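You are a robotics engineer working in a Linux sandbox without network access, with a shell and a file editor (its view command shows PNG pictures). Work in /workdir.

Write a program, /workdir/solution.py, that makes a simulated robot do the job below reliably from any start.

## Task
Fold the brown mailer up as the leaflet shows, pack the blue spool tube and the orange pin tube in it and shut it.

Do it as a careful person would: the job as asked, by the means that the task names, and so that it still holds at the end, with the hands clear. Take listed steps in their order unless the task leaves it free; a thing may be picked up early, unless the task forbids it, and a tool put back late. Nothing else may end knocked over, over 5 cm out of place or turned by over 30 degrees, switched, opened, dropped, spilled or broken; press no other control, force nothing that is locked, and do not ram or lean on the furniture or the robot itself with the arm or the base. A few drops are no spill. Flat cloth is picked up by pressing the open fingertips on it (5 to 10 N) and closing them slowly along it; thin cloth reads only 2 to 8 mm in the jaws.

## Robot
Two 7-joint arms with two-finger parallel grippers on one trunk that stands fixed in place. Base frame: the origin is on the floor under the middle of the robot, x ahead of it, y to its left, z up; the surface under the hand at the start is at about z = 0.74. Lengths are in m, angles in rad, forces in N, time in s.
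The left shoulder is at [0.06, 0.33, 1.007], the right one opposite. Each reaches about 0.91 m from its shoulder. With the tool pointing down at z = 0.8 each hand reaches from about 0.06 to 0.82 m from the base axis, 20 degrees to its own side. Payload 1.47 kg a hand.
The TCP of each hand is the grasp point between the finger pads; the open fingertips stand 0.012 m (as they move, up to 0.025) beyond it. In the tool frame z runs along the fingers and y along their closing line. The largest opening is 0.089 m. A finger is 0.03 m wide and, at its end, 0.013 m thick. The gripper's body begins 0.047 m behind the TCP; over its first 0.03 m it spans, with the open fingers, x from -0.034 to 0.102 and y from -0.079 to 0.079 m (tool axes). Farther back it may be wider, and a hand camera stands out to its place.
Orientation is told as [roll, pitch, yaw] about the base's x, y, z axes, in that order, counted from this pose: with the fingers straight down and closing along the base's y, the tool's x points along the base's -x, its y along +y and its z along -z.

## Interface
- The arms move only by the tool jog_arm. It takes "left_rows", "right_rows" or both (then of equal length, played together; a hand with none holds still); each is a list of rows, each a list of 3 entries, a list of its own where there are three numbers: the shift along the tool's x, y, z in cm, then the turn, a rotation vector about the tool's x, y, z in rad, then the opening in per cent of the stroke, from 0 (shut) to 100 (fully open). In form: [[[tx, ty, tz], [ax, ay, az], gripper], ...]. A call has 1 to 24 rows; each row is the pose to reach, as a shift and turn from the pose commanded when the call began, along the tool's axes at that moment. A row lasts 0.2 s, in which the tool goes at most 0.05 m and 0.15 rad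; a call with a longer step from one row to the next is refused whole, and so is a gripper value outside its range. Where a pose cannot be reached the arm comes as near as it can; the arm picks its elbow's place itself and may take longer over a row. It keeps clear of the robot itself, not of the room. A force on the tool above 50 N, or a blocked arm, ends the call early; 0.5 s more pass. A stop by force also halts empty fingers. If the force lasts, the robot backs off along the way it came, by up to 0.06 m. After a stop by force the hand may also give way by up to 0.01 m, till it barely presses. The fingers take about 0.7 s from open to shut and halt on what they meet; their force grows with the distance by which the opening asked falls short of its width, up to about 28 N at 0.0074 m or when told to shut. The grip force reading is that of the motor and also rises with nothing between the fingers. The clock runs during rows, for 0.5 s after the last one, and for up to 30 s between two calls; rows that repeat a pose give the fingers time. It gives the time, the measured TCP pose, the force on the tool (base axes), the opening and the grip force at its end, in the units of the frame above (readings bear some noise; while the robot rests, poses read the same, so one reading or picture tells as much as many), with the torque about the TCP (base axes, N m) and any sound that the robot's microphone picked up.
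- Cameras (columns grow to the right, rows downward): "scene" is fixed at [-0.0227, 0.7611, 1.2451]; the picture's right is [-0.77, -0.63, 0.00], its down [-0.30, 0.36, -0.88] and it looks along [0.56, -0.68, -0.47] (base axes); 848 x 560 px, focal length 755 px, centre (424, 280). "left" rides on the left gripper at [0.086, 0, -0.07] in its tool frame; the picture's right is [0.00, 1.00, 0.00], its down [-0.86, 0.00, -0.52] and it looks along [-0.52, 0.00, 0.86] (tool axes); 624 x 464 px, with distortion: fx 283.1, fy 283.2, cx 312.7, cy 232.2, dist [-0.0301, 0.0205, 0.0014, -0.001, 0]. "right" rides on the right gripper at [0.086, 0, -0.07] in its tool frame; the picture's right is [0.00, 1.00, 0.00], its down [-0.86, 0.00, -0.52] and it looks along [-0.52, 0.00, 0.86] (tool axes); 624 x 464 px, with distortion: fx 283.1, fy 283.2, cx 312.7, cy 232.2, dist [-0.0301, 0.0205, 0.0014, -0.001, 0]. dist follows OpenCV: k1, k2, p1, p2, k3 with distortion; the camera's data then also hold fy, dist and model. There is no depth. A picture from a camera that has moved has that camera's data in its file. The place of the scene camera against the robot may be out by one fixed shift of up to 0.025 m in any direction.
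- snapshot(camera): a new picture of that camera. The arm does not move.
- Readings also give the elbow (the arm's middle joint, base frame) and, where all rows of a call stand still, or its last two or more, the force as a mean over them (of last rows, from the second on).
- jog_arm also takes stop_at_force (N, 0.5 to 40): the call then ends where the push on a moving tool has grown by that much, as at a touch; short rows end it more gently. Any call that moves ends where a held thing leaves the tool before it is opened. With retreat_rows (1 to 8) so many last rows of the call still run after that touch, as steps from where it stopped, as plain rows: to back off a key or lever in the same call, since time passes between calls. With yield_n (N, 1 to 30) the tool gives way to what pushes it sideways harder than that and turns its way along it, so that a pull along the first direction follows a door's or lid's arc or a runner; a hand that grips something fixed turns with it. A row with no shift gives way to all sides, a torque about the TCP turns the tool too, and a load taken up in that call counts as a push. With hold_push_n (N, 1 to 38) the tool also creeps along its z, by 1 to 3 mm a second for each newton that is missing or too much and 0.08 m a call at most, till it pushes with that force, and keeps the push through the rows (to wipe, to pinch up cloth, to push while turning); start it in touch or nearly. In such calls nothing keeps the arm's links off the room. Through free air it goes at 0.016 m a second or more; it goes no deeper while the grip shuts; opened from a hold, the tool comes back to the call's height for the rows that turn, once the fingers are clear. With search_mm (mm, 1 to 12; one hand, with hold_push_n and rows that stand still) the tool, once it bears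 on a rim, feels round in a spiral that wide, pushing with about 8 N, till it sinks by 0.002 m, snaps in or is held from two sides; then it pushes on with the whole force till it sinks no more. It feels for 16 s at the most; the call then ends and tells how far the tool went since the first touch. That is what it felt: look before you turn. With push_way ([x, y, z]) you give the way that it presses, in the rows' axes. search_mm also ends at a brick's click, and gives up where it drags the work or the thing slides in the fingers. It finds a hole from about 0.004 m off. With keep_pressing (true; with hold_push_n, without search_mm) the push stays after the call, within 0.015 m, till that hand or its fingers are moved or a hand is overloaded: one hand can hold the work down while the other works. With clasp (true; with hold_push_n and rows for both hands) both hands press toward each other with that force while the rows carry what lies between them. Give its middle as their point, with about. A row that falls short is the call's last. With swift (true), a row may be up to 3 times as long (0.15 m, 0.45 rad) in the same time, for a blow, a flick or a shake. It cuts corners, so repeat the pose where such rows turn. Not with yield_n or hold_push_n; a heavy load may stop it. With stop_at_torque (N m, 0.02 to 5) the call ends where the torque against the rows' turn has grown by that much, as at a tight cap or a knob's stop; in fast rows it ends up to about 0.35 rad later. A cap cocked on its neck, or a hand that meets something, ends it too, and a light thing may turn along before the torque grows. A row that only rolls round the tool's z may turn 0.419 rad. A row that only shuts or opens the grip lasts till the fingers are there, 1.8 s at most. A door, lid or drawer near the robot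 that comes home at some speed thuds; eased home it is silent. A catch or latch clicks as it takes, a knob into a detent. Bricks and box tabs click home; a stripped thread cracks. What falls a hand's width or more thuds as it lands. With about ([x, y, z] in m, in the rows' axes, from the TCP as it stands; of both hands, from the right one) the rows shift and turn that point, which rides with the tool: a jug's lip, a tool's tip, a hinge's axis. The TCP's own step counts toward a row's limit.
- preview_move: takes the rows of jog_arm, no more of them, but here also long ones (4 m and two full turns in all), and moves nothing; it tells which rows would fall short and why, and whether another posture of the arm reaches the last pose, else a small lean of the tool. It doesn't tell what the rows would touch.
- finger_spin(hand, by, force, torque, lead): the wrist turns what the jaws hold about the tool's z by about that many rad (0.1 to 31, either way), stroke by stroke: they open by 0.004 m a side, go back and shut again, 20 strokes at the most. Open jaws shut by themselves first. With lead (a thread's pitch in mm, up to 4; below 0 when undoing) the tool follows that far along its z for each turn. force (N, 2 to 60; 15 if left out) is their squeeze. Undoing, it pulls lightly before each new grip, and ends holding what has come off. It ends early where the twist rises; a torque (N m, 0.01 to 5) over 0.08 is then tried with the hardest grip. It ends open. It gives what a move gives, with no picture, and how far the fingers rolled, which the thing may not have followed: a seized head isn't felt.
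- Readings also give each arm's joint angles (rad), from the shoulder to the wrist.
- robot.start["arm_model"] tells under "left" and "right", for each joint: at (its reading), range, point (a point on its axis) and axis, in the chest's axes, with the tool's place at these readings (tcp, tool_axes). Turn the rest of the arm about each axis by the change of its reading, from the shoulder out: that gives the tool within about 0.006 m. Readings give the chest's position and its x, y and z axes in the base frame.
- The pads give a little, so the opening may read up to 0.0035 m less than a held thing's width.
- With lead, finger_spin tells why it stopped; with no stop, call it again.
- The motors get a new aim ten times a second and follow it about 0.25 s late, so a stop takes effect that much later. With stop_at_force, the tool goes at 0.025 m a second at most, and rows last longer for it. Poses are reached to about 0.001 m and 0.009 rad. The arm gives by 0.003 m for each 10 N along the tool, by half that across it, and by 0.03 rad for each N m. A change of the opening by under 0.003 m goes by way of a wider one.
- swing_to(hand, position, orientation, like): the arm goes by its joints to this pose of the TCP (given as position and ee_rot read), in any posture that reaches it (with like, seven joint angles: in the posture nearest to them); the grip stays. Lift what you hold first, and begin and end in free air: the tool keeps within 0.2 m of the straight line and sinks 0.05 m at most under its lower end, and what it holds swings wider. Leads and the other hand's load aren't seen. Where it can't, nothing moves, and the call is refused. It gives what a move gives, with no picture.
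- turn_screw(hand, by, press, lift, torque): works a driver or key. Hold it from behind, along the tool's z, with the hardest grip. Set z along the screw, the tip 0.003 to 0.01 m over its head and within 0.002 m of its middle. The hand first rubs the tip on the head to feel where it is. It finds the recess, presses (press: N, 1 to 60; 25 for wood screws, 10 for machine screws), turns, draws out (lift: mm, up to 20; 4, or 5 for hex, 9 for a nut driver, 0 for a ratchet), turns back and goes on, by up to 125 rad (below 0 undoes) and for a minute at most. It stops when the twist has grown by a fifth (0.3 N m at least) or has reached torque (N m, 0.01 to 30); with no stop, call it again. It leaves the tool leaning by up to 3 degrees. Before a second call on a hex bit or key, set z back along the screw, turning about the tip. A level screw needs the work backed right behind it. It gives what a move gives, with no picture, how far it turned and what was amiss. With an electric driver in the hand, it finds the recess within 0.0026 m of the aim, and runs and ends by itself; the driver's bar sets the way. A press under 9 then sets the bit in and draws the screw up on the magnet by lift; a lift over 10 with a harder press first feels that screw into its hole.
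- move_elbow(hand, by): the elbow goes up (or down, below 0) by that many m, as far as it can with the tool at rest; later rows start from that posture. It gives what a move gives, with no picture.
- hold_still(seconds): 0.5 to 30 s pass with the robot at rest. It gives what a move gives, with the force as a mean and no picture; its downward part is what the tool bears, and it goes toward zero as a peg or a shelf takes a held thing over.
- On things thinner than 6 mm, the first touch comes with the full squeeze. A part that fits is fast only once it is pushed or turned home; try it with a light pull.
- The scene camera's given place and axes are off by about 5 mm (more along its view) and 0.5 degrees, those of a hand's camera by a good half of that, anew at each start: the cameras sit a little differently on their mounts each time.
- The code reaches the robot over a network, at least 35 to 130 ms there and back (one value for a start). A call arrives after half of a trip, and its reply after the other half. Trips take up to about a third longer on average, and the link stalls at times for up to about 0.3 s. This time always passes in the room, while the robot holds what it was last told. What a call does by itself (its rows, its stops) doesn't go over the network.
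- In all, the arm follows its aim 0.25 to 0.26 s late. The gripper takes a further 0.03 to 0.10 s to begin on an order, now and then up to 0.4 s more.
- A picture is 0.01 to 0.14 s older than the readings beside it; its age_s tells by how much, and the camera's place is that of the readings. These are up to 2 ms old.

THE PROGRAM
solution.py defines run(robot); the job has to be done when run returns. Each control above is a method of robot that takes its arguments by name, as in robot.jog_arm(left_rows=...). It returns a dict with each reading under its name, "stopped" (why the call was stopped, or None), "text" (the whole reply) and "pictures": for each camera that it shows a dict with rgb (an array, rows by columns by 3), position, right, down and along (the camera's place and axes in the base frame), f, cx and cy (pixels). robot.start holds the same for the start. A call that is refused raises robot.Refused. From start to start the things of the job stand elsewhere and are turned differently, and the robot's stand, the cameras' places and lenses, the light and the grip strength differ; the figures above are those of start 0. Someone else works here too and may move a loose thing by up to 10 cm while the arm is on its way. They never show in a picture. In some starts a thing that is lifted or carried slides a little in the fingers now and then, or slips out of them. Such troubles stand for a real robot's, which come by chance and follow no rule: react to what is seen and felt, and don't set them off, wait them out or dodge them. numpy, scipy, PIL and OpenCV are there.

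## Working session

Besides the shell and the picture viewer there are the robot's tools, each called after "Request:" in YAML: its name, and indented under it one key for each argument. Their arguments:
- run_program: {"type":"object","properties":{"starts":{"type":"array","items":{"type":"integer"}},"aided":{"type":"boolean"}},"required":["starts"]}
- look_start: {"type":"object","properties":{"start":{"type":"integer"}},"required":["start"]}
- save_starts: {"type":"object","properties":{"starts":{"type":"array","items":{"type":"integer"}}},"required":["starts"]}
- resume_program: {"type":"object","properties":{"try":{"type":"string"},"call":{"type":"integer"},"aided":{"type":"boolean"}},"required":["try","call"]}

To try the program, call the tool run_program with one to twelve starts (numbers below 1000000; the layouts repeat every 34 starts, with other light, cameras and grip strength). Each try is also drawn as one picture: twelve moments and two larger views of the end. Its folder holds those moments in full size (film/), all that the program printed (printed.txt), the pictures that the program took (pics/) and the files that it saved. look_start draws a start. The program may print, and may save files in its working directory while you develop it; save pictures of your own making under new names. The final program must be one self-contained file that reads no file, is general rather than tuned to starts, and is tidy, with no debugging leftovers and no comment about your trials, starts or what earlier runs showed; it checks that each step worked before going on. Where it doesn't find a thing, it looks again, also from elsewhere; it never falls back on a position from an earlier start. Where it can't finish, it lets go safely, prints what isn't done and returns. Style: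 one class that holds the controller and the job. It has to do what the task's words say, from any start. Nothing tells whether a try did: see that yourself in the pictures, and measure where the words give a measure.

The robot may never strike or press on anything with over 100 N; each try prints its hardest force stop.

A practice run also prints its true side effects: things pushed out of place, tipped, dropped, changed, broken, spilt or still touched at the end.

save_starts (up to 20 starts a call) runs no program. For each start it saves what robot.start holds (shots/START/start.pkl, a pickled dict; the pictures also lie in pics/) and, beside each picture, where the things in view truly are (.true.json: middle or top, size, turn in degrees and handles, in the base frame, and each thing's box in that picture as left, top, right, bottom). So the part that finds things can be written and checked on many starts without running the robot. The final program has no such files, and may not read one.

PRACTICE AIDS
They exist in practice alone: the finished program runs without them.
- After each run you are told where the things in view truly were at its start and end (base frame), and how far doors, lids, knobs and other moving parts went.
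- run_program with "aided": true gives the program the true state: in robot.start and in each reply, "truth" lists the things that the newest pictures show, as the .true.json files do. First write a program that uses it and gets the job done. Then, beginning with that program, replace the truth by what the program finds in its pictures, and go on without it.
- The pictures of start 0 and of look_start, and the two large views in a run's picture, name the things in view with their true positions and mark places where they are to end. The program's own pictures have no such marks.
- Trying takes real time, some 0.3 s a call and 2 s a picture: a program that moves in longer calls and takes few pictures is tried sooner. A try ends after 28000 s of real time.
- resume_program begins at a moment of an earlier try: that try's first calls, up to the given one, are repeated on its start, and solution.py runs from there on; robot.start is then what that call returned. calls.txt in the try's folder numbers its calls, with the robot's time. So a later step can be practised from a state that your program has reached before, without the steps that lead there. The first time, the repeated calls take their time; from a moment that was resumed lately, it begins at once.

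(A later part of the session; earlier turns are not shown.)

```bash
cd /workdir; cat src/e_lay*
```

```text
    # Finding the things and laying them out

    def survey(self):
        """Find the blank, calibrate the cameras on it from two sides, and map the table."""
        slack = np.r_[30, 30, 15, np.full(16, 0.3)]
        for ahead in (470, 560, 420):
            self.mounts, self.mounts_known = 0 * self.mounts, np.diag(MOUNT_SLACK.ravel() ** -2)
            self.bring({"left": pose((-200, ahead, 300), (0, 10), -90), "right": pose((200, ahead, 300), (0, 10), 270)})
            overview = [self.view(camera) for camera in CAMERAS]
            state = self.search(overview, np.r_[0, 580, 0, 0 * self.state[3:]], (420, 240, 180), (30, 30, 15))
            first = self.fit(overview, state, slack, True)
            x, y = np.clip(first.state[:2], (-120, 480), (120, 600))
            self.bring({"left": pose((x - 150, y, 220), spin=90), "right": pose((x + 150, y, 220), spin=90)})
            views = [self.view(camera) for camera in CAMERAS]
            second = self.fit(views, first.state, slack, True)
            if min(first.share, second.share) > 0.75:
                break
        else:
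            raise Unfinished("no flat blank is to be seen")
        self.state = second.state
        for view in overview:
            self.aim(view)
        self.map_table(overview + views, views[:2])

    def map_table(self, views, facing_robot):
        """Find the table's edge and ends, what of it is clear, and the place for folding."""
        xs, ys = GRID[0, :, 0], GRID[:, 0, 1]
        near = cells_showing(facing_robot, *TABLE_TINT)[:, abs(xs) < 450]
        self.edge = np.median(ys[near.argmax(0)[near.any(0)]]) - CELL / 2
        table = cells_showing(views, *TABLE_TINT)
        self.sides = xs[table[(ys > self.edge) & (ys < self.edge + 250)].mean(0) > 0.3][[0, -1]]
        self.clear = table | cells_showing(views, 0, 0) & grown(mailer_footprint(self.state), 10, 10)
        for tube in (BLUE, ORANGE):
            self.tubes[tube.name] = place = self.find_tube(tube, views)
            self.clear |= grown(footprint(tube_points(tube, place)), 25, 25)
        self.clear = cv2.morphologyEx(self.clear, cv2.MORPH_CLOSE, np.ones((7, 7), np.uint8))
        self.clear[ys < self.edge] = 0
        blocked = (ys > self.edge + 280) & (self.clear[:, abs(xs + 40) < 75].mean(1) < 0.8)
        self.home = vec(-40, max(self.edge + 40, min(self.edge + 78, ys[blocked].min() - 275, 412)), 0)
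        self.stand = vec(-40, max(445, self.home[1]), 0)
        self.foot = self.find_foot()

    def find_foot(self):
        """The ends of the longest straight stretch at which the clear table ends behind the blank."""
        xs, ys = GRID[0, :, 0], GRID[:, 0, 1]
        beyond = ys > self.edge + 250
        points = np.c_[xs, ys[beyond][self.clear[beyond].argmin(0)] - CELL / 2]
        points = points[abs(xs - self.flap_corners(self.state).mean(0)[0]) < 300]
        pairs = [pair for apart in (30, 45, 60) for pair in zip(points, points[apart:])]
        run = max((points[abs((points - a) @ turn_z(bearing(b - a))[:2, 1]) < CELL] for a, b in pairs), key=len)
        return np.c_[run[[0, -1], 0], np.polyval(np.polyfit(*run.T, 1), run[[0, -1], 0])]

    @staticmethod
    def flap_corners(place):
        return (corners((-62, 62), (258,), (0,)) @ turn_z(place[2]).T)[:, :2] + place[:2]

    def against_foot(self, points):
        """Points in the room, as how far they lie along the foot from its left end and how far behind it."""
        return (points - self.foot[0]) @ turn_z(bearing(self.foot[1] - self.foot[0]))[:2, :2]

    def sunk(self):
        """How far the blank's flap runs in under what stands behind it."""
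        along, depth = self.against_foot(self.flap_corners(self.state)).T
        return depth[(0 < along) & (along < self.against_foot(self.foot[1])[0])].max(initial=-100)

    def wedged(self):
        return self.sunk() > 6

    def next_stroke(self, place):
        """Where one stroke takes the blank: first toward the table's edge, then round its middle."""
        def middle(p):
            return p[:2] + 55 * vec(-sin(p[2]), cos(p[2]))

        shift, swivel = middle(self.home) - middle(place), np.clip(-place[2], -45, 45)
        if shift[1] < -25 and (abs(swivel) > 8 or abs(shift[0]) > 40):
            shift[0] = swivel = 0
        goal = np.r_[middle(place) + shift / max(1, np.linalg.norm(shift) / 130), place[2] + swivel]
        return np.r_[2 * goal[:2] - middle(goal), goal[2]]

    def needed_room(self):
        """The cells that the blank sweeps on its way home, and that the hands need round it there."""
        cells = footprint(corners((-330, 330), (self.home[1] - self.stand[1] - 110, 135), (0,)) + self.stand)
        place = self.state[:3]
        for _ in range(7):
            goal = self.next_stroke(place)
            for between in np.linspace(place, goal, 8):
                cells |= mailer_footprint(np.r_[between, self.state[3:]])
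            place = goal
        return cells

    def in_the_way(self, tube):
        place = self.tubes[tube.name]
        return (grown(footprint(tube_points(tube, place)), 20, 20) & self.needed_room()).any()

    def parking_place(self, tube):
        """The nearest place where a tube, pointing ahead, is out of the way and easy to reach."""
        bad = grown(self.needed_room(), 50, tube.length / 2 + 35) | grown(1 - self.clear, 60, tube.length / 2 + 25)
        if tube.hand == "right":
            bad |= GRID[..., 0] > self.sides[1] - 105
        distance = np.linalg.norm(GRID[..., :2] - shoulder(tube.hand), axis=2)
        cost = np.linalg.norm(GRID[..., :2] - self.tubes[tube.name][:2], axis=2)
        cost += 2 * np.maximum(0, self.edge + 130 - GRID[..., 1])
        cost[(bad > 0) | (distance > 670) | (distance < 340) | (GRID[..., 0] * shoulder(tube.hand)[0] < 0)] = np.inf
        if np.isinf(cost.min()):
            raise Unfinished(f"there is no room to put the {tube.name} aside")
        return GRID[np.unravel_index(cost.argmin(), cost.shape)]

    def park(self, tube):
        """Move a tube that lies in the way, or too far off for an upright hand."""
        def done():
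            return not self.in_the_way(tube) and np.linalg.norm(self.tubes[tube.name][:2] - shoulder(tube.hand)) < 690

        def step():
            goal = self.parking_place(tube)
            held = self.pick(tube, by_ends=False)
            pitch = np.degrees(np.arcsin(tcp(held)[1][2, 0]))
            down = pose((goal[0], goal[1], held[2] + 1), (0, -pitch), 90, held[6])
            self.swing(tube.hand, raised(down, 55))
            self.set_down(tube, [raised(down, 15)], down, 50)
            self.jog({tube.hand: [raised(self.aimed[tube.hand], 110)]})

        def check():
            self.tubes[tube.name] = self.find_tube(tube, [self.view(tube.hand)])

        self.achieve(f"the {tube.name} is in the way", done, step, check, 7)

    def free_blank(self):
        """Pry the blank loose if its flap is caught under the leaflet. Each try begins with both at rest."""
        def check():
            for _ in range(5):
                before = vec(self.sunk(), self.state[2])
                self.survey()
                if not self.wedged() or (abs(before - (self.sunk(), self.state[2])) < (4, 1.5)).all():
                    return

        if self.wedged():
            check()
        self.achieve("the blank is caught under the leaflet", lambda: not self.wedged(), self.pry, check, 7)

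    def pry(self):
        """Draw a wedged blank out by both its wings.

        The fingers slide in as wedges between the wings and the leaflet's board. Then the hands rock
        upright, so that their sides hold the board back while the fingers draw on.
        """
        self.side = "left"
        sunk = min(self.sunk(), 47)
        entry, root = (np.interp(sunk, (25, 40), outs) for outs in ((125, 146), (103, 111)))
        way = np.array([touching((-out, 258 - sunk - before, 0), UP, lean, 109) for out, before, lean in (
            (entry, 17, (9, -28)), (entry, 3, (9, -28)), (120, -3, (9, -28)),
            (root, 9, (3.5, -11)), (root, 47, (-1, 5)), (root, 70, (-1, 5)))])
        above = moved(way[0], 0, -30, 110)
        self.bring({"left": self.in_room(above), "right": self.in_room(mirrored(above))})
        self.track([self.view(camera) for camera in CAMERAS])
        self.move(raised(way[0], 20), mirrored(raised(way[0], 20)))
        self.draw_out(way, marks=(0, 3, 10, 15, 27, 31))
        self.jog({hand: [self.measured(hand), moved(self.measured(hand), 0, -15, 25)] for hand in HANDS}, speed=10)
        self.back_off(*HANDS)

    def draw_out(self, way, marks):
        """Take the fingers along a way whose poses lie at so many steps, or at more while the wrists are strained.

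        A slight twisting keeps the hands from sticking on the board. A finger that comes off its wing is
        set down again a little farther back; if that does not help, the try is given up.
        """
        progress, losses, loose = 0, 0, True
        for step in range(300):
            goal, seating = vec(*(np.interp(progress, marks, column) for column in way.T)), loose
            rocking = progress > marks[3]
            goal[5] += 4 * rocking * (-1) ** step
            try:
                if seating:
                    down = [raised(goal, height) for height in (7, 7, -6)]
                    self.move(down, list(map(mirrored, down)), speed=10, hold=1)
                else:
                    self.press_toward(goal, np.interp(progress, (0, 12, 18, 25, 29), (8, 14, 25, 25, 15)), 5 if rocking else 12)
                loose = any(p[2] > touching(1.7 * UP, UP, p[3:5], p[5])[2] for p in map(self.measured, HANDS))
            except Setback:
                loose = True
            losses += loose
            if loose and seating or losses > 3 or progress >= marks[-1]:
                return
            if loose:
                lean = min(self.in_mailer(self.measured(hand))[4] for hand in HANDS)
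                progress = max(0, min(progress - 1.5, np.interp(lean - 1, way[2:5, 4], marks[2:5])))
            else:
                strain = max(abs(self.reading[hand + "_wrist_torque"][1]) for hand in HANDS)
                progress += np.clip(2.2 - strain, -0.5, 1)

    def press_toward(self, goal, push, sideways):
        """Take both hands, mirrored and pushing down, to a pose, making up for their give (sideways by so much)."""
        slack, ways = vec(sideways, 14, 40, 0, 0, 0, 0), {}
        for hand, p in zip(HANDS, map(self.in_room, (goal, mirrored(goal)))):
            error = p - self.measured(hand)
            error[2] = 0.55 * (min(self.force(hand)[2], push + 8) - push)
            ways[hand] = [p + np.clip(self.aimed[hand] + 0.7 * error - p, -slack, slack)]
        self.jog(ways, speed=8, turn_rate=5, hold=1)

    def drag(self):
        """Slide the flat blank one stroke toward home, under a finger of each hand."""
        start = self.state[:3].copy()
        goal = self.next_stroke(start)
        goal += np.clip(0.2 * (goal - start), (-12, -12, -5), (12, 12, 5))
        spots = [(x * k, y) for x, y in ((120, 0), (180, 0), (50, 0), (55, -80), (108, -76), (55, 80), (108, 78),
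                                         (45, 160), (100, 165)) for k in (-1, 1)]

        def ends(spot):
            return np.array([place[:2] + turn_z(place[2])[:2, :2] @ spot for place in (start, goal)])

        def merit(pair):
            left, right = map(ends, pair)
            far = max(np.linalg.norm(way - shoulder(hand), axis=1).max() for hand, way in zip(HANDS, (left, right)))
            near = min(left[:, 1].min(), right[:, 1].min())
            return (min((right - left)[:, 0].min(), 235) - 4 * max(0, max(self.edge + 30, 380) - near)
                    - max(0, far - 660) - 0.1 * abs(ends(np.mean(pair, 0) - (0, 20)) - (start[:2], goal[:2])).max()
                    - 0.05 * np.linalg.norm(np.subtract(*pair)))

        ways = {}
        for hand, spot in zip(HANDS, max(((a, b) for a in spots for b in spots), key=merit)):
            lean = reaching_lean(hand, ends(spot)[0])
            way = [carried(pose((*spot, 3)), place[:2], place[2]) for place in np.linspace(start, goal, 5)]
            ways[hand] = [touching(p[:3], UP, lean, 90 + p[5] - (start[2] + goal[2]) / 2) for p in way]
        self.bring({hand: raised(way[0], 110) for hand, way in ways.items()})
        self.jog({hand: [raised(way[0], 12)] for hand, way in ways.items()}, hold=1)
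        self.jog({hand: [raised(way[0], -6)] for hand, way in ways.items()}, speed=6, hold=1)
        self.jog({hand: [raised(p, -6) for p in way[1:]] for hand, way in ways.items()}, speed=12, turn_rate=3.5, hold=1)
        self.jog({hand: [raised(way[-1], 15), raised(way[-1], 140)] for hand, way in ways.items()})
        self.state[:3] = start + 0.82 * (goal - start)

    def bring(self, poses):
        """Take both hands to room poses side by side, first the one that moves away from the other."""
        order = HANDS if poses["left"][0] < self.aimed["left"][0] else HANDS[::-1]
        for hand in order:
            self.swing(hand, poses[hand])

    def at_home(self, leeway=1):
        return (abs(self.state[:3] - self.home) < leeway * vec(10, 5, 2)).all()

    def lay_out(self):
        """Put the tubes aside and the blank square to the table's edge, with its front wall over it."""
        def step():
            for tube in (BLUE, ORANGE):
                self.park(tube)
            self.drag()

        def check():
            views = [self.view(camera) for camera in CAMERAS]
            try:
                self.track(views, calibrate=True)
            except Setback:
                self.survey()

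        for tube in (BLUE, ORANGE):
            self.park(tube)
        self.free_blank()
        self.achieve("the blank does not slide into place", self.at_home, step, check, 12)
        self.look(*HANDS, calibrate=True)

    # Handling the tubes

    def find_tube(self, tube, views, perched=False):
        """The place of a tube, from these views or else from further ones."""
        sign = np.sign(shoulder(tube.hand)[0])
        for x, y in ((300, 480), (150, 620), (350, 620), (50, 480), (None, None)):
            place = self.tube_in(views, tube, perched)
            if place is not None:
                return place
            if x:
                self.jog({tube.hand: [raised(self.aimed[tube.hand], max(0, 260 - self.aimed[tube.hand][2]))]})
                self.swing(tube.hand, pose((sign * x, y, 290), (0, 0), 90 + 180 * sign))
                views = [self.view(camera) for camera in CAMERAS]
        raise Unfinished(f"the {tube.name} is not to be seen")

    def grip(self, tube, by_ends, gap, back=0):
        """The room pose that takes a tube by its sides or its ends, drawn back by so much along the fingers."""
        place, easy = self.tubes[tube.name], 53 if tube.hand == "left" else 127
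        lean = reaching_lean(tube.hand, place)
        spin = easy + wrap(place[2] + 90 * by_ends - easy, 180)
        axes = tool_axes(lean, spin)
        height = max(10, 6 + FINGER * abs(axes[2, 0]) + (gap / 2 + 7) * abs(axes[2, 1]))
        return pose(np.r_[place[:2], 13] + axes[:, 2] * ((height - 13) / axes[2, 2] - back), lean, spin, gap)

    def elbow_room(self, tube, by_ends):
        """How far the mailer stays from the hand that would take a tube."""
        edges = on_panels(panel_frames(self.state), MODEL.edge_panel, MODEL.edge)
        return min(clearance(self.grip(tube, by_ends, OPEN, back), edges[edges[:, 2] > 10]) for back in (0, 50, 100))

    def pick(self, tube, by_ends):
        """Take a tube from the table by its sides or its ends, and lift it. Gives the pose of the grip."""
        hand, width, wide = (tube.hand, tube.length, OPEN) if by_ends else (tube.hand, TUBE_WIDTH, 55)

        def above(distance):
            return self.grip(tube, by_ends, wide, distance)

        for distance in (120, 55, 55, 55):
            before = self.tubes[tube.name]
            if distance > 100 or np.linalg.norm((above(distance) - self.aimed[hand])[:6]) > 90:
                self.swing(hand, above(120))
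            self.jog({hand: [above(distance)]}, hold=1)
            self.tubes[tube.name] = self.find_tube(tube, [self.view(hand)])
            if self.fold("back") > 60 and self.elbow_room(tube, by_ends) < 5:
                raise Setback("the box is in the way")
            if distance < 100 and np.linalg.norm(self.tubes[tube.name][:2] - before[:2]) < 6:
                break
        self.jog({hand: [above(26)]}, hold=1)
        self.jog({hand: [above(0)]}, stop_at_force=8)
        self.jog({hand: [self.grip(tube, by_ends, width - 8)]}, speed=4, hold=4)
        if abs(self.gap(hand) - width) > 4:
            raise Setback("the grip missed")
        held = self.aimed[hand]
        self.jog({hand: [raised(held, 65)]}, speed=20)
        return held

    def carry(self, tube, way, speed):
        """Take a held tube along a way of room poses."""
        self.jog({tube.hand: way}, speed=speed, hold=1)
        if self.gap(tube.hand) < way[-1][6] + 3:
            raise Setback("the tube slipped out")

    def set_down(self, tube, way, down, gap):
        """Lower a held tube along a way of room poses until it is down, and open to gap."""
        hand = tube.hand
        self.carry(tube, way, 20)
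        if self.touch(hand, down, 10) > 15:
            raise Setback("something is under the tube")
        self.jog({hand: [opened(self.aimed[hand], gap)]}, hold=3)

    def in_box(self, tube):
        """Points on a tube's edges, in the mailer's frame."""
        return (tube_points(tube, self.tubes[tube.name]) - np.r_[self.state[:2], 0]) @ turn_z(self.state[2])

    def inside(self, tube):
        return (abs(self.in_box(tube).mean(0)[:2]) < (95, 58)).all()

    def berth(self, tube):
        """The y at which a tube is to lie across the box: the blue one behind, the orange one before it."""
        return 11 if tube is BLUE else np.clip(self.in_box(BLUE)[:, 1].min() - 22, -27, -22)

    def stowed(self, tube):
        """Whether a tube leaves room for the lid, its wings and its flap, and for the tube that is to follow."""
        points = self.in_box(tube)
        front = -13 if tube is BLUE and not self.inside(ORANGE) else -43
        return ((-73, front, -20) < points).all() and (points < (73, 58, 58)).all()

    def lay_in(self, tube):
        """Carry a tube from the table into the box."""
        gap, y = self.pick(tube, by_ends=tube is ORANGE)[6], self.berth(tube)
        self.track([self.view(self.helper), self.view("scene")])
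        if tube is BLUE:
            lean, spin, wide = (0, -24), 0, 33
            way = [(-245, 15, 80), (-165, -8, 100), (0, -17, 100), (0, -7, 70), (0, 6, 40), (0, y, 27)]
        else:
            lean, spin, wide = (0, -4), -90, OPEN
            way = [(-245, 5, 80), (-185, -22, 95), (0, y - 4, 95), (0, y - 3, 70), (0, y, 28), (0, y, 14)]
        way = [self.in_room(pose(point, lean, spin, gap)) for point in way]
        self.swing(tube.hand, way[0])
        self.carry(tube, way[1:3], 40)
        self.set_down(tube, way[3:5], way[5], wide)
        self.jog({tube.hand: [opened(p, wide) for p in way[3:1:-1]]}, speed=20)
        self.move(pose((-190, -40, 150), (0, 0), spin, wide))

    def make_room(self, tube):
        """Slide the box away from a tube that lies too close to it to be taken."""
        x = self.tubes[tube.name][0]
        self.side = "left" if x < self.stand[0] else "right"
        self.hold_front()
        try:
            self.slide_to(vec(x + 250 * np.sign(self.stand[0] - x), self.stand[1], 0))
        finally:
            self.release_front()

    def work_in_box(self, x, *points):
        """Steady the box and bring the hand of the side on which x lies. Gives points as that hand has them."""
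        self.side = "left" if x < 0 else "right"
        self.steady_box(pose((92, -36, 63), (28, -8), 0))
        self.reach(pose((-190, -30, 150), (-8, 0), -75))
        return [p * (1 if x < 0 else -1, 1, 1) for p in points]

    def leave_box(self):
        self.move(raised(self.pose_of(self.worker), 80), speed=20)
        self.move(pose((-190, -30, 150), (-8, 0), -75), [raised(self.pose_of(self.helper), 40), pose((200, -40, 150))])

    def topple(self, tube):
        """Sweep a finger over the walls, to tip in a tube that stands upright or leans on one of them."""
        points = self.in_box(tube)
        high, foot = points[points[:, 2] > 60], points[points[:, 2].argsort()[:4]].mean(0)
        outmost = high[abs(high[:, 0]).argmax(), 0]
        high, = self.work_in_box(outmost if abs(outmost) > 80 else foot[0], high)
        first = high[high[:, 0] < high[:, 0].min() + 30].mean(0)
        y = np.clip(first[1], -36, 25)
        start = pose((high[:, 0].min() - 28, y, 66), (-10, -np.clip(0.55 * (y + 26), 0, 30)), -75)
        self.move([raised(start, 75), start], hold=1)
        self.move(moved(start, np.clip(first[0] + 20, -52, 20) - start[0]), speed=8, hold=1)
        self.leave_box()

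    def settle(self, tube):
        """Slide a tube that lies amiss in the box toward its berth, under a finger near one of its ends."""
        def finger(x, y, z):
            lean = np.interp(x, (-68, -48), (16, -6)), -np.clip(0.55 * (y + 26), 0, 30)
            return touching((x, y, z), UP, lean, -75)

        axis = self.in_box(tube).reshape(5, 4, 3).mean(1)
        spots = axis[1::2][axis[1::2, 0].argsort()]
        goals = corners((-tube.length / 4, tube.length / 4), (self.berth(tube),), (16,))
        index = (np.linalg.norm((goals - spots)[:, :2], axis=1) - 2 * spots[:, 2]).argmax()
        if abs(spots[1, 1] - spots[0, 1]) > spots[1, 0] - spots[0, 0]:
            index = abs(goals - spots)[:, 1].argmin()
            goals[index, 0] = axis[2, 0] - 50 * np.sign(axis[2, 0])
        spot, goal = self.work_in_box(spots[index, 0] + goals[index, 0], spots[index], goals[index])
        x, y = np.clip(spot[:2], (-66, -29), (15, 28))
        self.move([finger(-55, y, 130), finger(x, y, 105), finger(x, y, 78)], hold=1)
        self.touch(self.worker, self.in_room(finger(x, y, 22)), 5)
        self.bear_down(self.helper, 18)
        self.bear_down(self.worker, 8)
        end = np.clip((x, y) + 1.15 * (goal - spot)[:2], (-66, -31), (15, 28))
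        self.move(self.pose_of(self.worker) + finger(*end, 0) - finger(x, y, 0), speed=4, hold=2)
        self.leave_box()

    def pack(self, *tubes):
        """Get tubes into the box from wherever they lie."""
        def step():
            tube = max((tube for tube in tubes if not self.stowed(tube)),
                       key=lambda tube: (self.inside(tube), tube is ORANGE))
            self.side = tube.hand
            if self.inside(tube):
                (self.topple if self.in_box(tube)[:, 2].max() > 74 else self.settle)(tube)
            elif self.elbow_room(tube, by_ends=tube is ORANGE) < 15:
                self.make_room(tube)
            else:
                self.lay_in(tube)

        def check():
            views = self.look(*HANDS)
            above = pose((-88, -25, 154), (-25, 0), 0, OPEN)
            self.move(above, mirrored(above), hold=1)
            views += [self.view(hand) for hand in HANDS]
            self.move(self.outlook, mirrored(self.outlook))
            for tube in tubes:
                self.tubes[tube.name] = self.find_tube(tube, views, perched=True)

        self.achieve(f"the {tubes[-1].name} does not lie in the box", lambda: all(map(self.stowed, tubes)), step, check, 12)
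```

```bash
cd /workdir; cat src/a_head.py src/c2_ctl.py; cat x9.py pl2.sh
```

```text
"""Fold a roll-end mailer from its flat blank, pack two tubes in it and shut it.

Lengths are in mm and angles in degrees. The room frame has X to the robot's right, Y ahead
and Z up from the table top. The mailer frame lies in the middle of the mailer's floor, with
y toward the lid. A hand pose is the vector (tip x, y, z, lean x, lean y, spin, gap): the place
of the finger tips, how the hand leans from upright, the bearing of its camera and its opening.
"""
import re
from types import SimpleNamespace

import cv2
import numpy as np
from scipy.linalg import block_diag
from scipy.optimize import least_squares
from scipy.spatial import ConvexHull
from scipy.spatial.transform import Rotation

HANDS = ("left", "right")
CAMERAS = HANDS + ("scene",)
TO_ROOM = np.array([[0.0, -1, 0], [1, 0, 0], [0, 0, 1]])
TOOL_DOWN = np.diag([-1.0, 1, -1])
TABLE = np.array([0, 0, 0.74])
UP = np.array([0.0, 0, 1])
OPEN = 88.8
FINGER = 14.2
HALF = 1.5
LID_HINGE = np.array([26, 51.5, 60.6])
MOUNT_SLACK = np.array([[3, 3, 3, 0.3, 0.3, 0.3]] * 2 + [[12, 12, 12, 0.5, 0.5, 0.5]])
CELL = 5
GRID = np.stack(np.meshgrid(np.arange(-850, 850, CELL), np.arange(200, 1050, CELL), [0.0]), -1)[:, :, 0]
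TABLE_TINT = (-0.29, -0.19)

TUBE_WIDTH = 26
BLUE = SimpleNamespace(name="blue spool tube", length=110, hand="left", hue=-1, least=(0.85, 0.85))
ORANGE = SimpleNamespace(name="orange pin tube", length=82, hand="right", hue=1, least=(0.52, 0.27))

SHOULDERS = {"left": np.array([0.06, 0.33, 1.007]), "right": np.array([0.06, -0.33, 1.007])}
LINKS = np.array([[0, 0, 0], [0, 0, 0], [0, 0, 0.293], [0.0525, 0, 0], [-0.0775, 0, 0.3425],
                  [0, 0, 0], [-0.076, 0, 0.097]])
FLANGE = 0.1498
JOINT_LOW = np.array([-3.054, -2.024, -3.054, -0.052, -3.054, -1.658, -3.054])
JOINT_HIGH = np.array([3.054, 2.059, 3.054, 3.159, 3.054, 3.106, 3.054])


class Setback(Exception):
    """A step went wrong and may be tried again."""


class Unfinished(Exception):
    """The job cannot go on."""


def vec(*values):
    return np.array(values, float)


def sin(angle):
    return np.sin(np.radians(angle))


def cos(angle):
    return np.cos(np.radians(angle))


def bearing(v):
    return np.degrees(np.arctan2(v[1], v[0]))


def wrap(angle, period=360):
    return (angle + period / 2) % period - period / 2


def turn_x(angle):
    c, s = cos(angle), sin(angle)
    return np.array([[1, 0, 0], [0, c, -s], [0, s, c]])


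def turn_y(angle):
    c, s = cos(angle), sin(angle)
    return np.array([[c, 0, s], [0, 1, 0], [-s, 0, c]])


def turn_z(angle):
    c, s = cos(angle), sin(angle)
    return np.array([[c, -s, 0], [s, c, 0], [0, 0, 1]])


def turn(rotation_vector):
    return Rotation.from_rotvec(rotation_vector, degrees=True).as_matrix()


def to_room(point):
    return TO_ROOM @ (np.asarray(point) - TABLE) * 1000


def corners(xs, ys, zs):
    return np.array([(x, y, z) for x in xs for y in ys for z in zs], float)


# Hand poses

def tip_length(gap):
    """How far the finger tips stand beyond the TCP at this opening."""
    return 55 * np.sqrt(1 - ((gap / 2 - 8.94) / 55) ** 2) - 30.04


def tool_axes(lean, spin):
    return turn((-lean[1], lean[0], 0)) @ turn_z(spin - 180) @ TOOL_DOWN


def pose(point, lean=(0, 0), spin=0, gap=0, contact=(0, 0, 0)):
    """The pose that brings contact (in tool axes, from between the finger tips) to point."""
    return np.r_[vec(*point) - tool_axes(lean, spin) @ vec(*contact), lean, spin, gap]


def pose_from_axes(tip, axes, gap, near_spin):
    back = -axes[:, 2]
    off = max(np.hypot(back[0], back[1]), 1e-9)
    lean = back[:2] / off * bearing((back[2], off))
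    spin = bearing(turn((lean[1], -lean[0], 0)) @ axes[:, 0])
    return np.r_[tip, lean, near_spin + wrap(spin - near_spin), gap]


def touching(point, normal, lean, spin):
    """The pose with the shut finger tips against the plane through point."""
    x, y, z = tool_axes(lean, spin).T @ normal
    depth = FINGER * abs(x) + max(7 * abs(y), 12.7 * abs(y) + 5 * z)
    return pose(vec(*point) + depth * normal, lean, spin)


def tcp(p):
    axes = tool_axes(p[3:5], p[5])
    return p[:3] - axes[:, 2] * tip_length(p[6]), axes


def moved(p, x=0, y=0, z=0):
    return p + vec(x, y, z, 0, 0, 0, 0)


def raised(p, z):
    return moved(p, z=z)


def opened(p, gap):
    return np.r_[p[:6], gap]


def carried(p, origin, yaw):
    """The pose p of a frame that lies at origin and is turned by yaw."""
    axes = turn_z(yaw)
    return np.r_[np.r_[origin, 0] + axes @ p[:3], axes[:2, :2] @ p[3:5], p[5] + yaw, p[6]]


def mirrored(p):
    return vec(-p[0], p[1], p[2], -p[3], p[4], 180 - p[5], p[6])


def mirrored_in_y(p):
    return vec(p[0], -p[1], p[2], p[3], -p[4], 360 - p[5], p[6])


def hook(hinge, length, angle, depth, bite=0, x=35, lean=27):
    """The narrow side of the fingers under the end of a panel that points at the robot.

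    The panel is hinged at y = hinge and stands at angle; the finger tips reach depth past its end.
    """
    axes = turn_x(-angle)
    end = vec(x, hinge, HALF) + axes @ vec(0, bite - length, -HALF)
    way = vec(0, -sin(lean), cos(lean)) if angle < 90 - lean else -axes[:, 1]
    return pose(end - depth * way, (0, -lean), 270, contact=(-FINGER, 0, 0))


def shoulder(hand):
    return to_room(SHOULDERS[hand])[:2]


def reaching_lean(hand, point):
    """Upright where the arm reaches so, else leaning toward its shoulder."""
    way = shoulder(hand) - point[:2]
    distance = np.linalg.norm(way)
    return way / distance * np.clip((distance - 680) / 4.2, 0, 35)


def hand_shapes(p):
    """Convex hulls that cover a hand at pose p, as arrays of corners."""
    place, axes = tcp(p)
    half, tip = p[6] / 2, tip_length(p[6])
    shapes = [corners((-36, 36), (-54, 54), (-47, -150)), corners((-60, -30), (-24, 24), (-78, -127)),
              corners((36, 106), (-16, 16), (-72, -128))]
    for side in (vec(1, 1, 1), vec(1, -1, 1)):
        shapes.append(corners((-15, 15), (half, half + 13), (tip, tip - 38)) * side)
        shapes.append(np.r_[corners((-15, 15), (half + 2, half + 13), (tip - 14,)),
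                            corners((-15, 15), (half + 2, half + 36), (tip - 62,)),
                            corners((-15, 15), (14, 50), (-60,))] * side)
        shapes.append(corners((-8, 8), (50, 88), (-47, -95)) * side)
    return [shape @ axes.T + place for shape in shapes]


def clearance(p, points):
    """How far the points stay from a hand at pose p; below zero where they are inside it."""
    hulls = (ConvexHull(shape).equations for shape in hand_shapes(p))
    return min((points @ planes[:, :3].T + planes[:, 3]).max(1).min() for planes in hulls)


# Arm kinematics, in the robot's own base frame (m, rad)

def forward(hand, joints):
    """The TCP, the tool's axes, and a point on and the direction of each joint's axis."""
    sign = -1 if hand == "left" else 1
    place, axes, points, hinges = SHOULDERS[hand], np.eye(3), [], []
    for index, (link, angle) in enumerate(zip(LINKS, np.degrees(joints))):
        place = place + axes @ link
        points.append(place)
        hinges.append(axes[:, 1] if index % 2 else axes[:, 2] * sign)
        axes = axes @ (turn_y(angle) if index % 2 else turn_z(sign * angle))
    return place + axes[:, 2] * FLANGE, axes * vec(-1, -1, 1), np.array(points), np.array(hinges)


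def posture(hand, p):
    """Joint angles with the elbow upright for a room pose, and by how many mm they miss it."""
    place, axes = tcp(p)
    place, axes = TO_ROOM.T @ place / 1000 + TABLE, TO_ROOM.T @ axes
    sign = 1 if hand == "left" else -1
    way = bearing(TO_ROOM @ (place - SHOULDERS[hand]))
    joints = vec(sign * np.radians(way - 90), 0, 0, 2, 0, 1, sign * np.radians(p[5] - way))
    for _ in range(60):
        tip, tool, points, hinges = forward(hand, joints)
        error = np.r_[place - tip, 0.3 * Rotation.from_matrix(axes @ tool.T).as_rotvec()]
        jacobian = np.r_[np.cross(hinges, tip - points).T, 0.3 * hinges.T]
        inverse = jacobian.T @ np.linalg.inv(jacobian @ jacobian.T + 1e-5 * np.eye(6))
        step = inverse @ error - 0.3 * joints[2] * (np.eye(7) - inverse @ jacobian)[:, 2]
        joints = np.clip(joints + step / max(1, abs(step).max() / 0.3), JOINT_LOW, JOINT_HIGH)
        if abs(step).max() < 2e-4:
            break
    return joints, 1000 * np.linalg.norm(error)


class MailerJob:
    """The controller and the job.

    Steps are written for the mailer's left side, with the left hand working and the right hand
    helping. With side set to "right" they are mirrored and the hands change roles.
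    """

    def __init__(self, robot):
        self.robot = robot
        self.reading = robot.start
        self.aimed = {}
        for hand, sign in zip(HANDS, (1, -1)):
            way = bearing(to_room(self.reading[hand + "_position"])[:2] - shoulder(hand))
            self.aimed[hand] = pose(UP, spin=way + sign * np.degrees(self.reading[hand + "_joint angles"][6]))
            self.aimed[hand] = self.measured(hand)
        self.tint = {}
        self.mounts = np.zeros(MOUNT_SLACK.shape)
        self.mounts_known = np.diag(MOUNT_SLACK.ravel() ** -2)
        self.state = np.zeros(len(MODEL.names) + 2)
        self.side = "left"
        self.holder = None
        self.outlook = pose((-165, 0, 140), (-20, 0), 0)
        self.tubes = {}
        self.edge = self.sides = self.clear = self.foot = self.home = self.stand = None

    # Moving

    @property
    def worker(self):
        return self.side

    @property
    def helper(self):
        return "right" if self.side == "left" else "left"

    def panel(self, name):
        return MODEL.names.index(name if name in MODEL.names else f"{self.side} {name}")

    def fold(self, name):
        return self.state[self.panel(name) + 2]

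    def in_room(self, p):
        return carried(p if self.side == "left" else mirrored(p), self.state[:2], self.state[2])

    def in_mailer(self, p):
        p = carried(moved(p, -self.state[0], -self.state[1]), (0, 0), -self.state[2])
        return p if self.side == "left" else mirrored(p)

    def gap(self, hand):
        return min(OPEN, 1000 * self.reading[hand + "_finger_gap"])

    def force(self, hand):
        return TO_ROOM @ self.reading[hand + "_wrist_force"]

    def measured(self, hand):
        axes = TO_ROOM @ Rotation.from_euler("xyz", self.reading[hand + "_ee_rot"]).as_matrix() @ TOOL_DOWN
        tip = to_room(self.reading[hand + "_position"]) + axes[:, 2] * tip_length(self.gap(hand))
        return pose_from_axes(tip, axes, self.gap(hand), self.aimed[hand][5])

    def resume(self):
        """After a stop the hands are aimed at where they stand."""
        for hand in HANDS:
            self.aimed[hand] = opened(self.measured(hand), self.aimed[hand][6])

    def jog(self, ways, speed=40, turn_rate=7.5, hold=0, **options):
        """Take hands together through their lists of room poses, by speed mm and turn_rate degrees a row.

        Card that slides off between open fingers stops the robot as a lost load does; then the move
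        goes on. A grip that matters is checked by its width afterwards.
        """
        rows = {hand: [self.aimed[hand]] for hand in ways}
        for index in range(max(map(len, ways.values()))):
            legs = {hand: (rows[hand][-1], way[min(index, len(way) - 1)]) for hand, way in ways.items()}
            count = 1 + int(max(max(np.linalg.norm(tcp(b)[0] - tcp(a)[0]) / speed, np.linalg.norm((b - a)[:3]) / speed,
                                    np.linalg.norm((b - a)[3:6]) / turn_rate, abs(b[6] - a[6]) / 25)
                                for a, b in legs.values()))
            for hand, (a, b) in legs.items():
                rows[hand] += list(np.linspace(a, b, count + 1)[1:])
        rows = {hand: way[1:] + way[-1:] * hold for hand, way in rows.items()}
        for first in range(0, max(map(len, rows.values())), 24):
            orders = {}
            for hand, way in rows.items():
                place, axes = tcp(self.aimed[hand])
                orders[hand + "_rows"] = [[(axes.T @ (tcp(p)[0] - place) / 10).tolist(),
                                           Rotation.from_matrix(axes.T @ tcp(p)[1]).as_rotvec().tolist(),
                                           float(np.clip(100 * p[6] / OPEN, 0, 100))] for p in way[first:first + 24]]
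            self.reading = self.robot.jog_arm(**orders, **options)
            self.aimed.update({hand: way[first:first + 24][-1] for hand, way in rows.items()})
            slip = re.search(r"row (\d+).*left the tool", self.reading["stopped"] or "")
            if slip:
                rest = {hand: rows.get(hand, [])[first + int(slip[1]):] or [self.aimed[hand]] for hand in HANDS}
                self.resume()
                return self.jog(rest, speed, turn_rate, **options)
            if self.reading["stopped"] or "out of reach" in self.reading["text"]:
                self.resume()
                raise Setback(self.reading["stopped"] or "out of reach")

    def swing(self, hand, p):
        """Take a hand through free air to a room pose, with its elbow upright."""
        p = opened(p, self.aimed[hand][6])
        if abs(p - self.aimed[hand]).max() < 1.5:
            return
        place, axes = tcp(p)
        try:
            self.reading = self.robot.swing_to(
                hand=hand, position=(TO_ROOM.T @ place / 1000 + TABLE).tolist(), like=posture(hand, p)[0].tolist(),
                orientation=Rotation.from_matrix(TO_ROOM.T @ axes @ TOOL_DOWN).as_euler("xyz").tolist())
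        except self.robot.Refused:
            self.jog({hand: [p]})
            return
        self.aimed[hand] = p
        if self.reading["stopped"]:
            self.resume()
            raise Setback(self.reading["stopped"])

    def move(self, work=None, assist=None, **options):
        """Jog the working and the helping hand through a pose, or a list of poses, in the mailer's frame."""
        self.jog({hand: [self.in_room(p) for p in np.atleast_2d(way)]
                  for hand, way in ((self.worker, work), (self.helper, assist)) if way is not None}, **options)

    def reach(self, work=None, assist=None):
        """Swing the hands to poses in the mailer's frame."""
        for hand, p in ((self.worker, work), (self.helper, assist)):
            if p is not None:
                self.swing(hand, self.in_room(p))

    def pose_of(self, hand):
        return self.in_mailer(self.aimed[hand])

    def wait(self, seconds):
        self.reading = self.robot.hold_still(seconds=seconds)

    def bear_down(self, hand, push):
        """Press down with a hand that is about in touch, and ease off what it pushes sideways."""
        for _ in range(4):
            excess = self.force(hand) - push * UP
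            if np.linalg.norm(excess) < 2.5:
                return
            self.jog({hand: [moved(self.aimed[hand], *0.55 * excess)]}, speed=6, hold=3)
        if self.force(hand)[2] < 0.6 * push:
            raise Setback("the hand does not bear on the card")

    def touch(self, hand, p, force):
        """Lower a hand toward a room pose until it meets something. Gives how far it stays above the pose."""
        try:
            self.jog({hand: [p]}, stop_at_force=force)
        except Setback:
            return self.aimed[hand][2] - p[2]
        return 0

    def back_off(self, *hands):
        """Draw hands back along their fingers and then up, clear of everything."""
        for hand in hands:
            for _ in range(3):
                p = self.aimed[hand]
                loose = opened(p, min(OPEN, self.gap(hand) + 10)) if self.gap(hand) > 2 else p
                back = moved(loose, *(-np.clip(130 - p[2], 30, 70) * tcp(p)[1][:, 2]))
                try:
                    self.jog({hand: [loose, loose, back]}, speed=12)
                    self.jog({hand: [raised(back, max(0, 150 - back[2]))]})
                    break
                except Setback:
                    continue

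    def achieve(self, what, done, step, check, tries=3):
        """Do a step and check on it until it is done. What says why the job ends without it, if it does."""
        for _ in range(tries):
            if done():
                return
            try:
                if self.holder == self.helper and not self.pinching():
                    self.release_front()
                    self.hold_front()
                step()
            except Setback:
                self.back_off(*(hand for hand in HANDS if hand != self.holder))
            check()
        if what and not done():
            raise Unfinished(what)

    def crease(self, name, step, rest, enough, *hands):
        """Do a step until a panel, which it should leave at rest degrees, stays at enough or more."""
        guesses = [{name: angle} for angle in (rest, *range(0, 125, 20))]
        self.achieve(f"the {name} panel does not stay folded", lambda: self.fold(name) >= enough, step,
                     lambda: self.look(*(hands or (self.worker,)), guesses=guesses))

def _leaf(s, tag=""):
    L = s.robot.T.get("leaflet"); t = s.true_state()
    txt = ""
    if L and s.robot.t - s.robot.seen["leaflet"] < .1:
        c = to_room(L["centre"]); a = L["yaw"] + 90
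        foot = c[:2] + turn_z(a)[:2, :2] @ (0, -96.5); D = lambda p: (turn_z(-a)[:2, :2] @ (t[:2] + turn_z(t[2])[:2, :2] @ p - foot))[1]
        txt = "L" + f0(np.r_[c[:2], a]) + " fl %.0f %.0f" % (D((-55, 262)), D((55, 262)))
    def hand(h):
        m = s.measured(h); k = 1 if h == "right" else -1
        return f"{h[0]}F{f0(s.force(h) @ turn_z(t[2]) * (k, 1, 1))} T{abs(s.reading[h + '_wrist_torque'][1]):.1f} {f0(((m[:3] - np.r_[t[:2], 0]) @ turn_z(t[2]) * (k, 1, 1))[:2])} z{m[2] - touching((0, 0, 0), UP, m[3:5], m[5])[2]:.1f} a{m[4]:.0f}"
    log(f"t{s.robot.t:.0f} {tag} B{f0(t[:3])}", txt, *map(hand, HANDS), *(f"{SHORT[n]}={a:.0f}" for n, a in zip(MODEL.names[1:], t[3:]) if abs(a) > 3.5))
def _jog(s, *a, **k):
    MailerJob.jog(s, *a, **k); f = sys._getframe(1)
    while f and f.f_code.co_name != "draw_out": f = f.f_back
    if f:
        i, loose = f.f_locals["progress"], f.f_locals["seating"]; j, t = getattr(s, "mark", (0, 0))
        if loose and i or i > 17.5 and (abs(i - j) > 3.5 or s.robot.t - t > 80):
            s.mark = i, s.robot.t
            for c in ("scene", "left"): s.robot.snapshot(camera=c)
            _leaf(s, "%s%.1f" % ("seat " * loose, i))
Dev.jog = _jog
def _survey(s):
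    MailerJob.survey(s); _leaf(s, "SUNK %.0f" % s.sunk())
Dev.survey = _survey
grep -v "tube\|edge\|^> \|  survey\|  track\|^== [01]" runs/$1/log.txt | sed -f f.sed | sed 's/  */ /g; /SUNK/s/ lF.*//; s/ B([^)]*) L/ L/' | cut -c1-140 | head -${2:-60}
```

```bash
cd /workdir; ls runs | tail -20; tail -40 src/f_fold.py; cat mk2.py; cat t36.py
```

```text
071_start0
071_start14
071_start22
072_start0
072_start14
072_start22
073_start0
073_start14
073_start22
074_start0
074_start14
074_start22
075_start0
075_start14
075_start22
075_start34
075_start48
075_start56
075_start68
075_start90
        def check():
            self.look(*HANDS, guesses=[{"lid": lid, "flap": flap} for lid, flap in shapes])
            if self.fold("lid") > 70:
                self.reach(pose((-190, 0, 135), (-45, 0), 180))
                self.track([self.view(self.worker)], [{"lid": lid} for lid in (91, 85, 78)])
                self.reach(self.outlook)

        self.side = "left"
        shapes = ((91, 88), (75, 102), (53, 65), (25, 55), (12, 52), (0, 50))
        self.achieve("the lid does not stay shut", lambda: self.fold("back") + self.fold("lid") > 175.5,
                     self.close_lid, check, 4)

    # The job

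    def stages(self):
        return [("find the things", self.survey),
                ("lay out the blank", self.lay_out),
                ("raise the front and back walls", self.raise_walls),
                ("lock the left wall", lambda: self.build_side("left")),
                ("lock the right wall", lambda: self.build_side("right")),
                ("pack the blue spool tube", lambda: self.pack(BLUE)),
                ("pack the orange pin tube", lambda: self.pack(BLUE, ORANGE)),
                ("fold the right wing", lambda: self.prepare_lid("right")),
                ("fold the left wing and the flap", lambda: self.prepare_lid("left")),
                ("shut the lid", self.shut)]

    def run(self):
        stages = self.stages()
        for index, (_, stage) in enumerate(stages):
            try:
                stage()
            except (Unfinished, Setback, self.robot.Refused) as trouble:
                self.back_off(*HANDS)
                print(f"Stopped: {trouble}. Not done: {', '.join(name for name, _ in stages[index:])}.")
                return
        print("The mailer is folded, packed and shut.")


def run(robot):
    MailerJob(robot).run()
"""mk2.py [last=N] [tries=N] [loud=N] [from=RUN:T] [extra=file] | final : build solution.py"""
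import sys,os,pickle,zlib,base64,build
o=dict(a.split('=') for a in sys.argv[1:] if '=' in a);src=build.source()
def records(run):
    with open(f'runs/{run}/rec.pkl','rb') as f:
        while True:
            try:yield pickle.load(f)
            except EOFError:return
if __name__=='__main__':
    if 'final' in sys.argv: open('solution.py','w').write(src);sys.exit()
    res=None
    if 'from' in o:
        run,t=o['from'].split(':');S=[r for r in records(run) if r['kind']=='state' and r['t']<=float(t)+.6][-1]
        calls=[l.split() for l in open(f'runs/{run}/calls.txt')];c=[x for x in calls if x[0].isdigit() and float(x[1])<=S['t']+.051][-1]
        print('resume',run,'t',S['t'],'stage',S['stage'],'call',c);res=base64.b64encode(zlib.compress(pickle.dumps(S))).decode()
    tail=f"\nDEV_LINE={src.count(chr(10))+1};LAST={o.get('last',99)};TRIES={o.get('tries',3)};LOUD={o.get('loud',24)};WATCH={o.get('watch','').split(',')};EXTRA=None\nRESUME={res!r}\n"
    open('solution.py','w').write(src+tail+open('dev.py').read()+(open(o['extra']).read() if 'extra' in o else ''))
import numpy as np
import solution as S
from solution import *
for name,B,sunk in (('0',(-95,462,-4),47),('14',(28,492,2.2),22),('22',(-117,487,-12),47)):
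    entry = np.interp(sunk, (25, 40), (125, 146))
    way = [touching((-out, 258 - sunk - before, 0), UP, lean, spin) for out, before, lean, spin in (
            (entry, 17, (9, -28), 109), (entry, 3, (9, -28), 109), (120, -3, (9, -28), 109),
            (entry / 2 + 38, 5, (-2, -15), 112), (entry / 2 + 36, 54, (-4, 4), 102), (entry / 2 + 36, 75, (-4, 0), 106))]
    for l in way:
        r=mirrored(l); w=[forward(h,posture(h,carried(p,B[:2],B[2]))[0])[2] for h,p in zip(HANDS,(l,r))]
        print(name,round(clearance(l,np.concatenate(hand_shapes(r)))),round(2*-max(np.concatenate(hand_shapes(l))[:,0])),'wrists',[round(1000*np.linalg.norm(w[0][i]-w[1][i])) for i in (5,6)],[round(posture(h,carried(p,B[:2],B[2]))[1]) for h,p in zip(HANDS,(l,r))])
```

```bash
cd /workdir; sed -n '/def pry/,/def drag/p' src_074/e_lay.py; sh pl2.sh 074_start0 30; cat dd.py
```

```text
    def pry(self):
        """Draw a wedged blank out by both its wings.

        The fingers slide in as wedges between the wings and the board that has caught the flap. Then the
        hands rock upright, so that their sides hold the board back while the fingers draw on.
        """
        self.side = "left"
        sunk = min(self.sunk(), 47)
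        entry = np.interp(sunk, (25, 40), (125, 146))
        way = np.array([touching((-out, 258 - sunk - before, 0), UP, lean, spin) for out, before, lean, spin in (
            (entry, 17, (9, -28), 109), (entry, 3, (9, -28), 109), (120, -3, (9, -28), 109),
            (entry / 2 + 38, 9, (-2, -11), 112), (entry / 2 + 36, 47, (-4, 5), 106), (entry / 2 + 36, 70, (-4, 5), 106))])
        above = moved(way[0], 0, -30, 110)
        self.bring({"left": self.in_room(above), "right": self.in_room(mirrored(above))})
        self.track([self.view(camera) for camera in CAMERAS])
        self.move(raised(way[0], 20), mirrored(raised(way[0], 20)))
        marks, progress, loose = (0, 3, 10, 15, 27, 31), 0, True
        for step in range(300):
            goal = vec(*(np.interp(progress, marks, column) for column in way.T))
            goal[5] += 4 * (progress > 15) * (-1) ** step
            try:
                if loose:
                    down = [raised(goal, height) for height in (7, 7, -6)]
                    self.move(down, list(map(mirrored, down)), speed=10, hold=1)
                else:
                    self.press_toward(goal, np.interp(progress, marks, (8, 9, 12, 18, 20, 20)), 5 if progress > 15 else 12)
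                loose = any(p[2] > touching((0, 0, 1.5), UP, p[3:5], p[5])[2] for p in map(self.measured, HANDS))
            except Setback:
                loose = True
            if loose:
                lean = min(self.in_mailer(self.measured(hand))[4] for hand in HANDS)
                progress = max(0, min(progress - 1.5, np.interp(lean - 2, way[2:5, 4], marks[2:5])))
            elif progress < marks[-1]:
                strain = max(abs(self.reading[hand + "_wrist_torque"][1]) for hand in HANDS)
                progress += np.clip(2.2 - strain, -0.5, 1)
            else:
                break
        self.jog({hand: [self.measured(hand), moved(self.measured(hand), 0, -15, 25)] for hand in HANDS}, speed=10)
        self.back_off(*HANDS)

    def press_toward(self, goal, push, sideways):
        """Take both hands, mirrored and pushing down, to a pose, making up for their give (sideways by so much)."""
        slack, ways = vec(sideways, 14, 40, 0, 0, 0, 0), {}
        for hand, p in zip(HANDS, map(self.in_room, (goal, mirrored(goal)))):
            error = p - self.measured(hand)
            error[2] = 0.55 * (min(self.force(hand)[2], push + 8) - push)
            ways[hand] = [p + np.clip(self.aimed[hand] + 0.7 * error - p, -slack, slack)]
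        self.jog(ways, speed=8, turn_rate=5, hold=1)

    def drag(self):
t22 start B(-123 456 -11) lF(1 -0 -1) T0.0 (149 -5) z219.8 a-0 rF(0 -0 0) T0.0 (145 53) z219.7 a0
PRY sunk 46 askew -0.3
t111 15.0 L(-31 771 -5) fl 40 40 lF(5 5 13) T0.1 (114 208) z-0.1 a-12 rF(7 1 15) T0.1 (111 209) z0.2 a-12
t115 18.0 L(-32 764 -5) fl 37 37 lF(3 5 17) T0.7 (109 209) z0.1 a-10 rF(2 7 16) T0.9 (107 210) z-0.0 a-10
t119 20.9 L(-32 764 -5) fl 29 29 lF(6 0 18) T2.0 (112 208) z-0.1 a-7 rF(6 -1 22) T2.0 (111 209) z0.1 a-8 lw=7 rw=7
t126 23.6 L(-32 766 -5) fl 18 18 lF(5 1 18) T1.8 (111 208) z-0.1 a-3 rF(6 -1 22) T1.6 (111 209) z-0.2 a-4 lw=7 rw=6
t132 26.4 L(-33 773 -5) fl -9 -11 lF(5 7 21) T0.4 (114 218) z-0.2 a2 rF(3 2 22) T0.6 (107 223) z-0.3 a1
t136 29.4 L(-33 775 -5) fl -15 -17 lF(-1 12 18) T0.5 (111 208) z-0.1 a2 rF(-1 11 18) T0.5 (103 212) z-0.3 a2
t168 after sunk -35 B(-104 391 -5) lF(-0 0 0) T0.0 (158 76) z220.1 a-0 rF(-0 1 0) T0.0 (141 102) z220.2 a0
FREE
== end t=168 real=263
import sys,numpy as np,pickle,build,types
from mk2 import records
S=types.ModuleType('S'); exec(build.source(),S.__dict__)
run,t0,t1=sys.argv[1],float(sys.argv[2]),float(sys.argv[3])
f=lambda v,n=0:'('+' '.join(f'{x:.{n}f}' for x in v)+')'
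from scipy.spatial.transform import Rotation as R
for r in records(run):
    if r['kind']!='call' or not t0<=r['r']['t']<=t1: continue
    q=r['r']; st=r['state']; out=[]
    for h,k in (('left',-1),('right',1)):
        axes=S.TO_ROOM@R.from_euler('xyz',q[h+'_ee_rot']).as_matrix()@S.TOOL_DOWN
        tip=S.to_room(q[h+'_position'])+axes[:,2]*S.tip_length(1000*q[h+'_finger_gap'])
        p=S.pose_from_axes(tip,axes,0,90); m=S.carried(S.moved(p,-st[0],-st[1]),(0,0),-st[2]); 
        if k>0: m=S.mirrored(m)
        z=m[2]-S.touching((0,0,0),S.UP,m[3:5],m[5])[2]
        F=S.TO_ROOM@q[h+'_wrist_force']@S.turn_z(st[2])*(k,1,1); T=S.TO_ROOM@q[h+'_wrist_torque']@S.turn_z(st[2])*(1,k,k)
        out.append(f"{h[0]} {f([-m[0],m[1]])} z{z:.1f} {f(m[3:6])} F{f(F)} T{f(T,1)}")
    print(f"{q['t']:.1f}",*out,(q['stopped'] or '')[:40])
```

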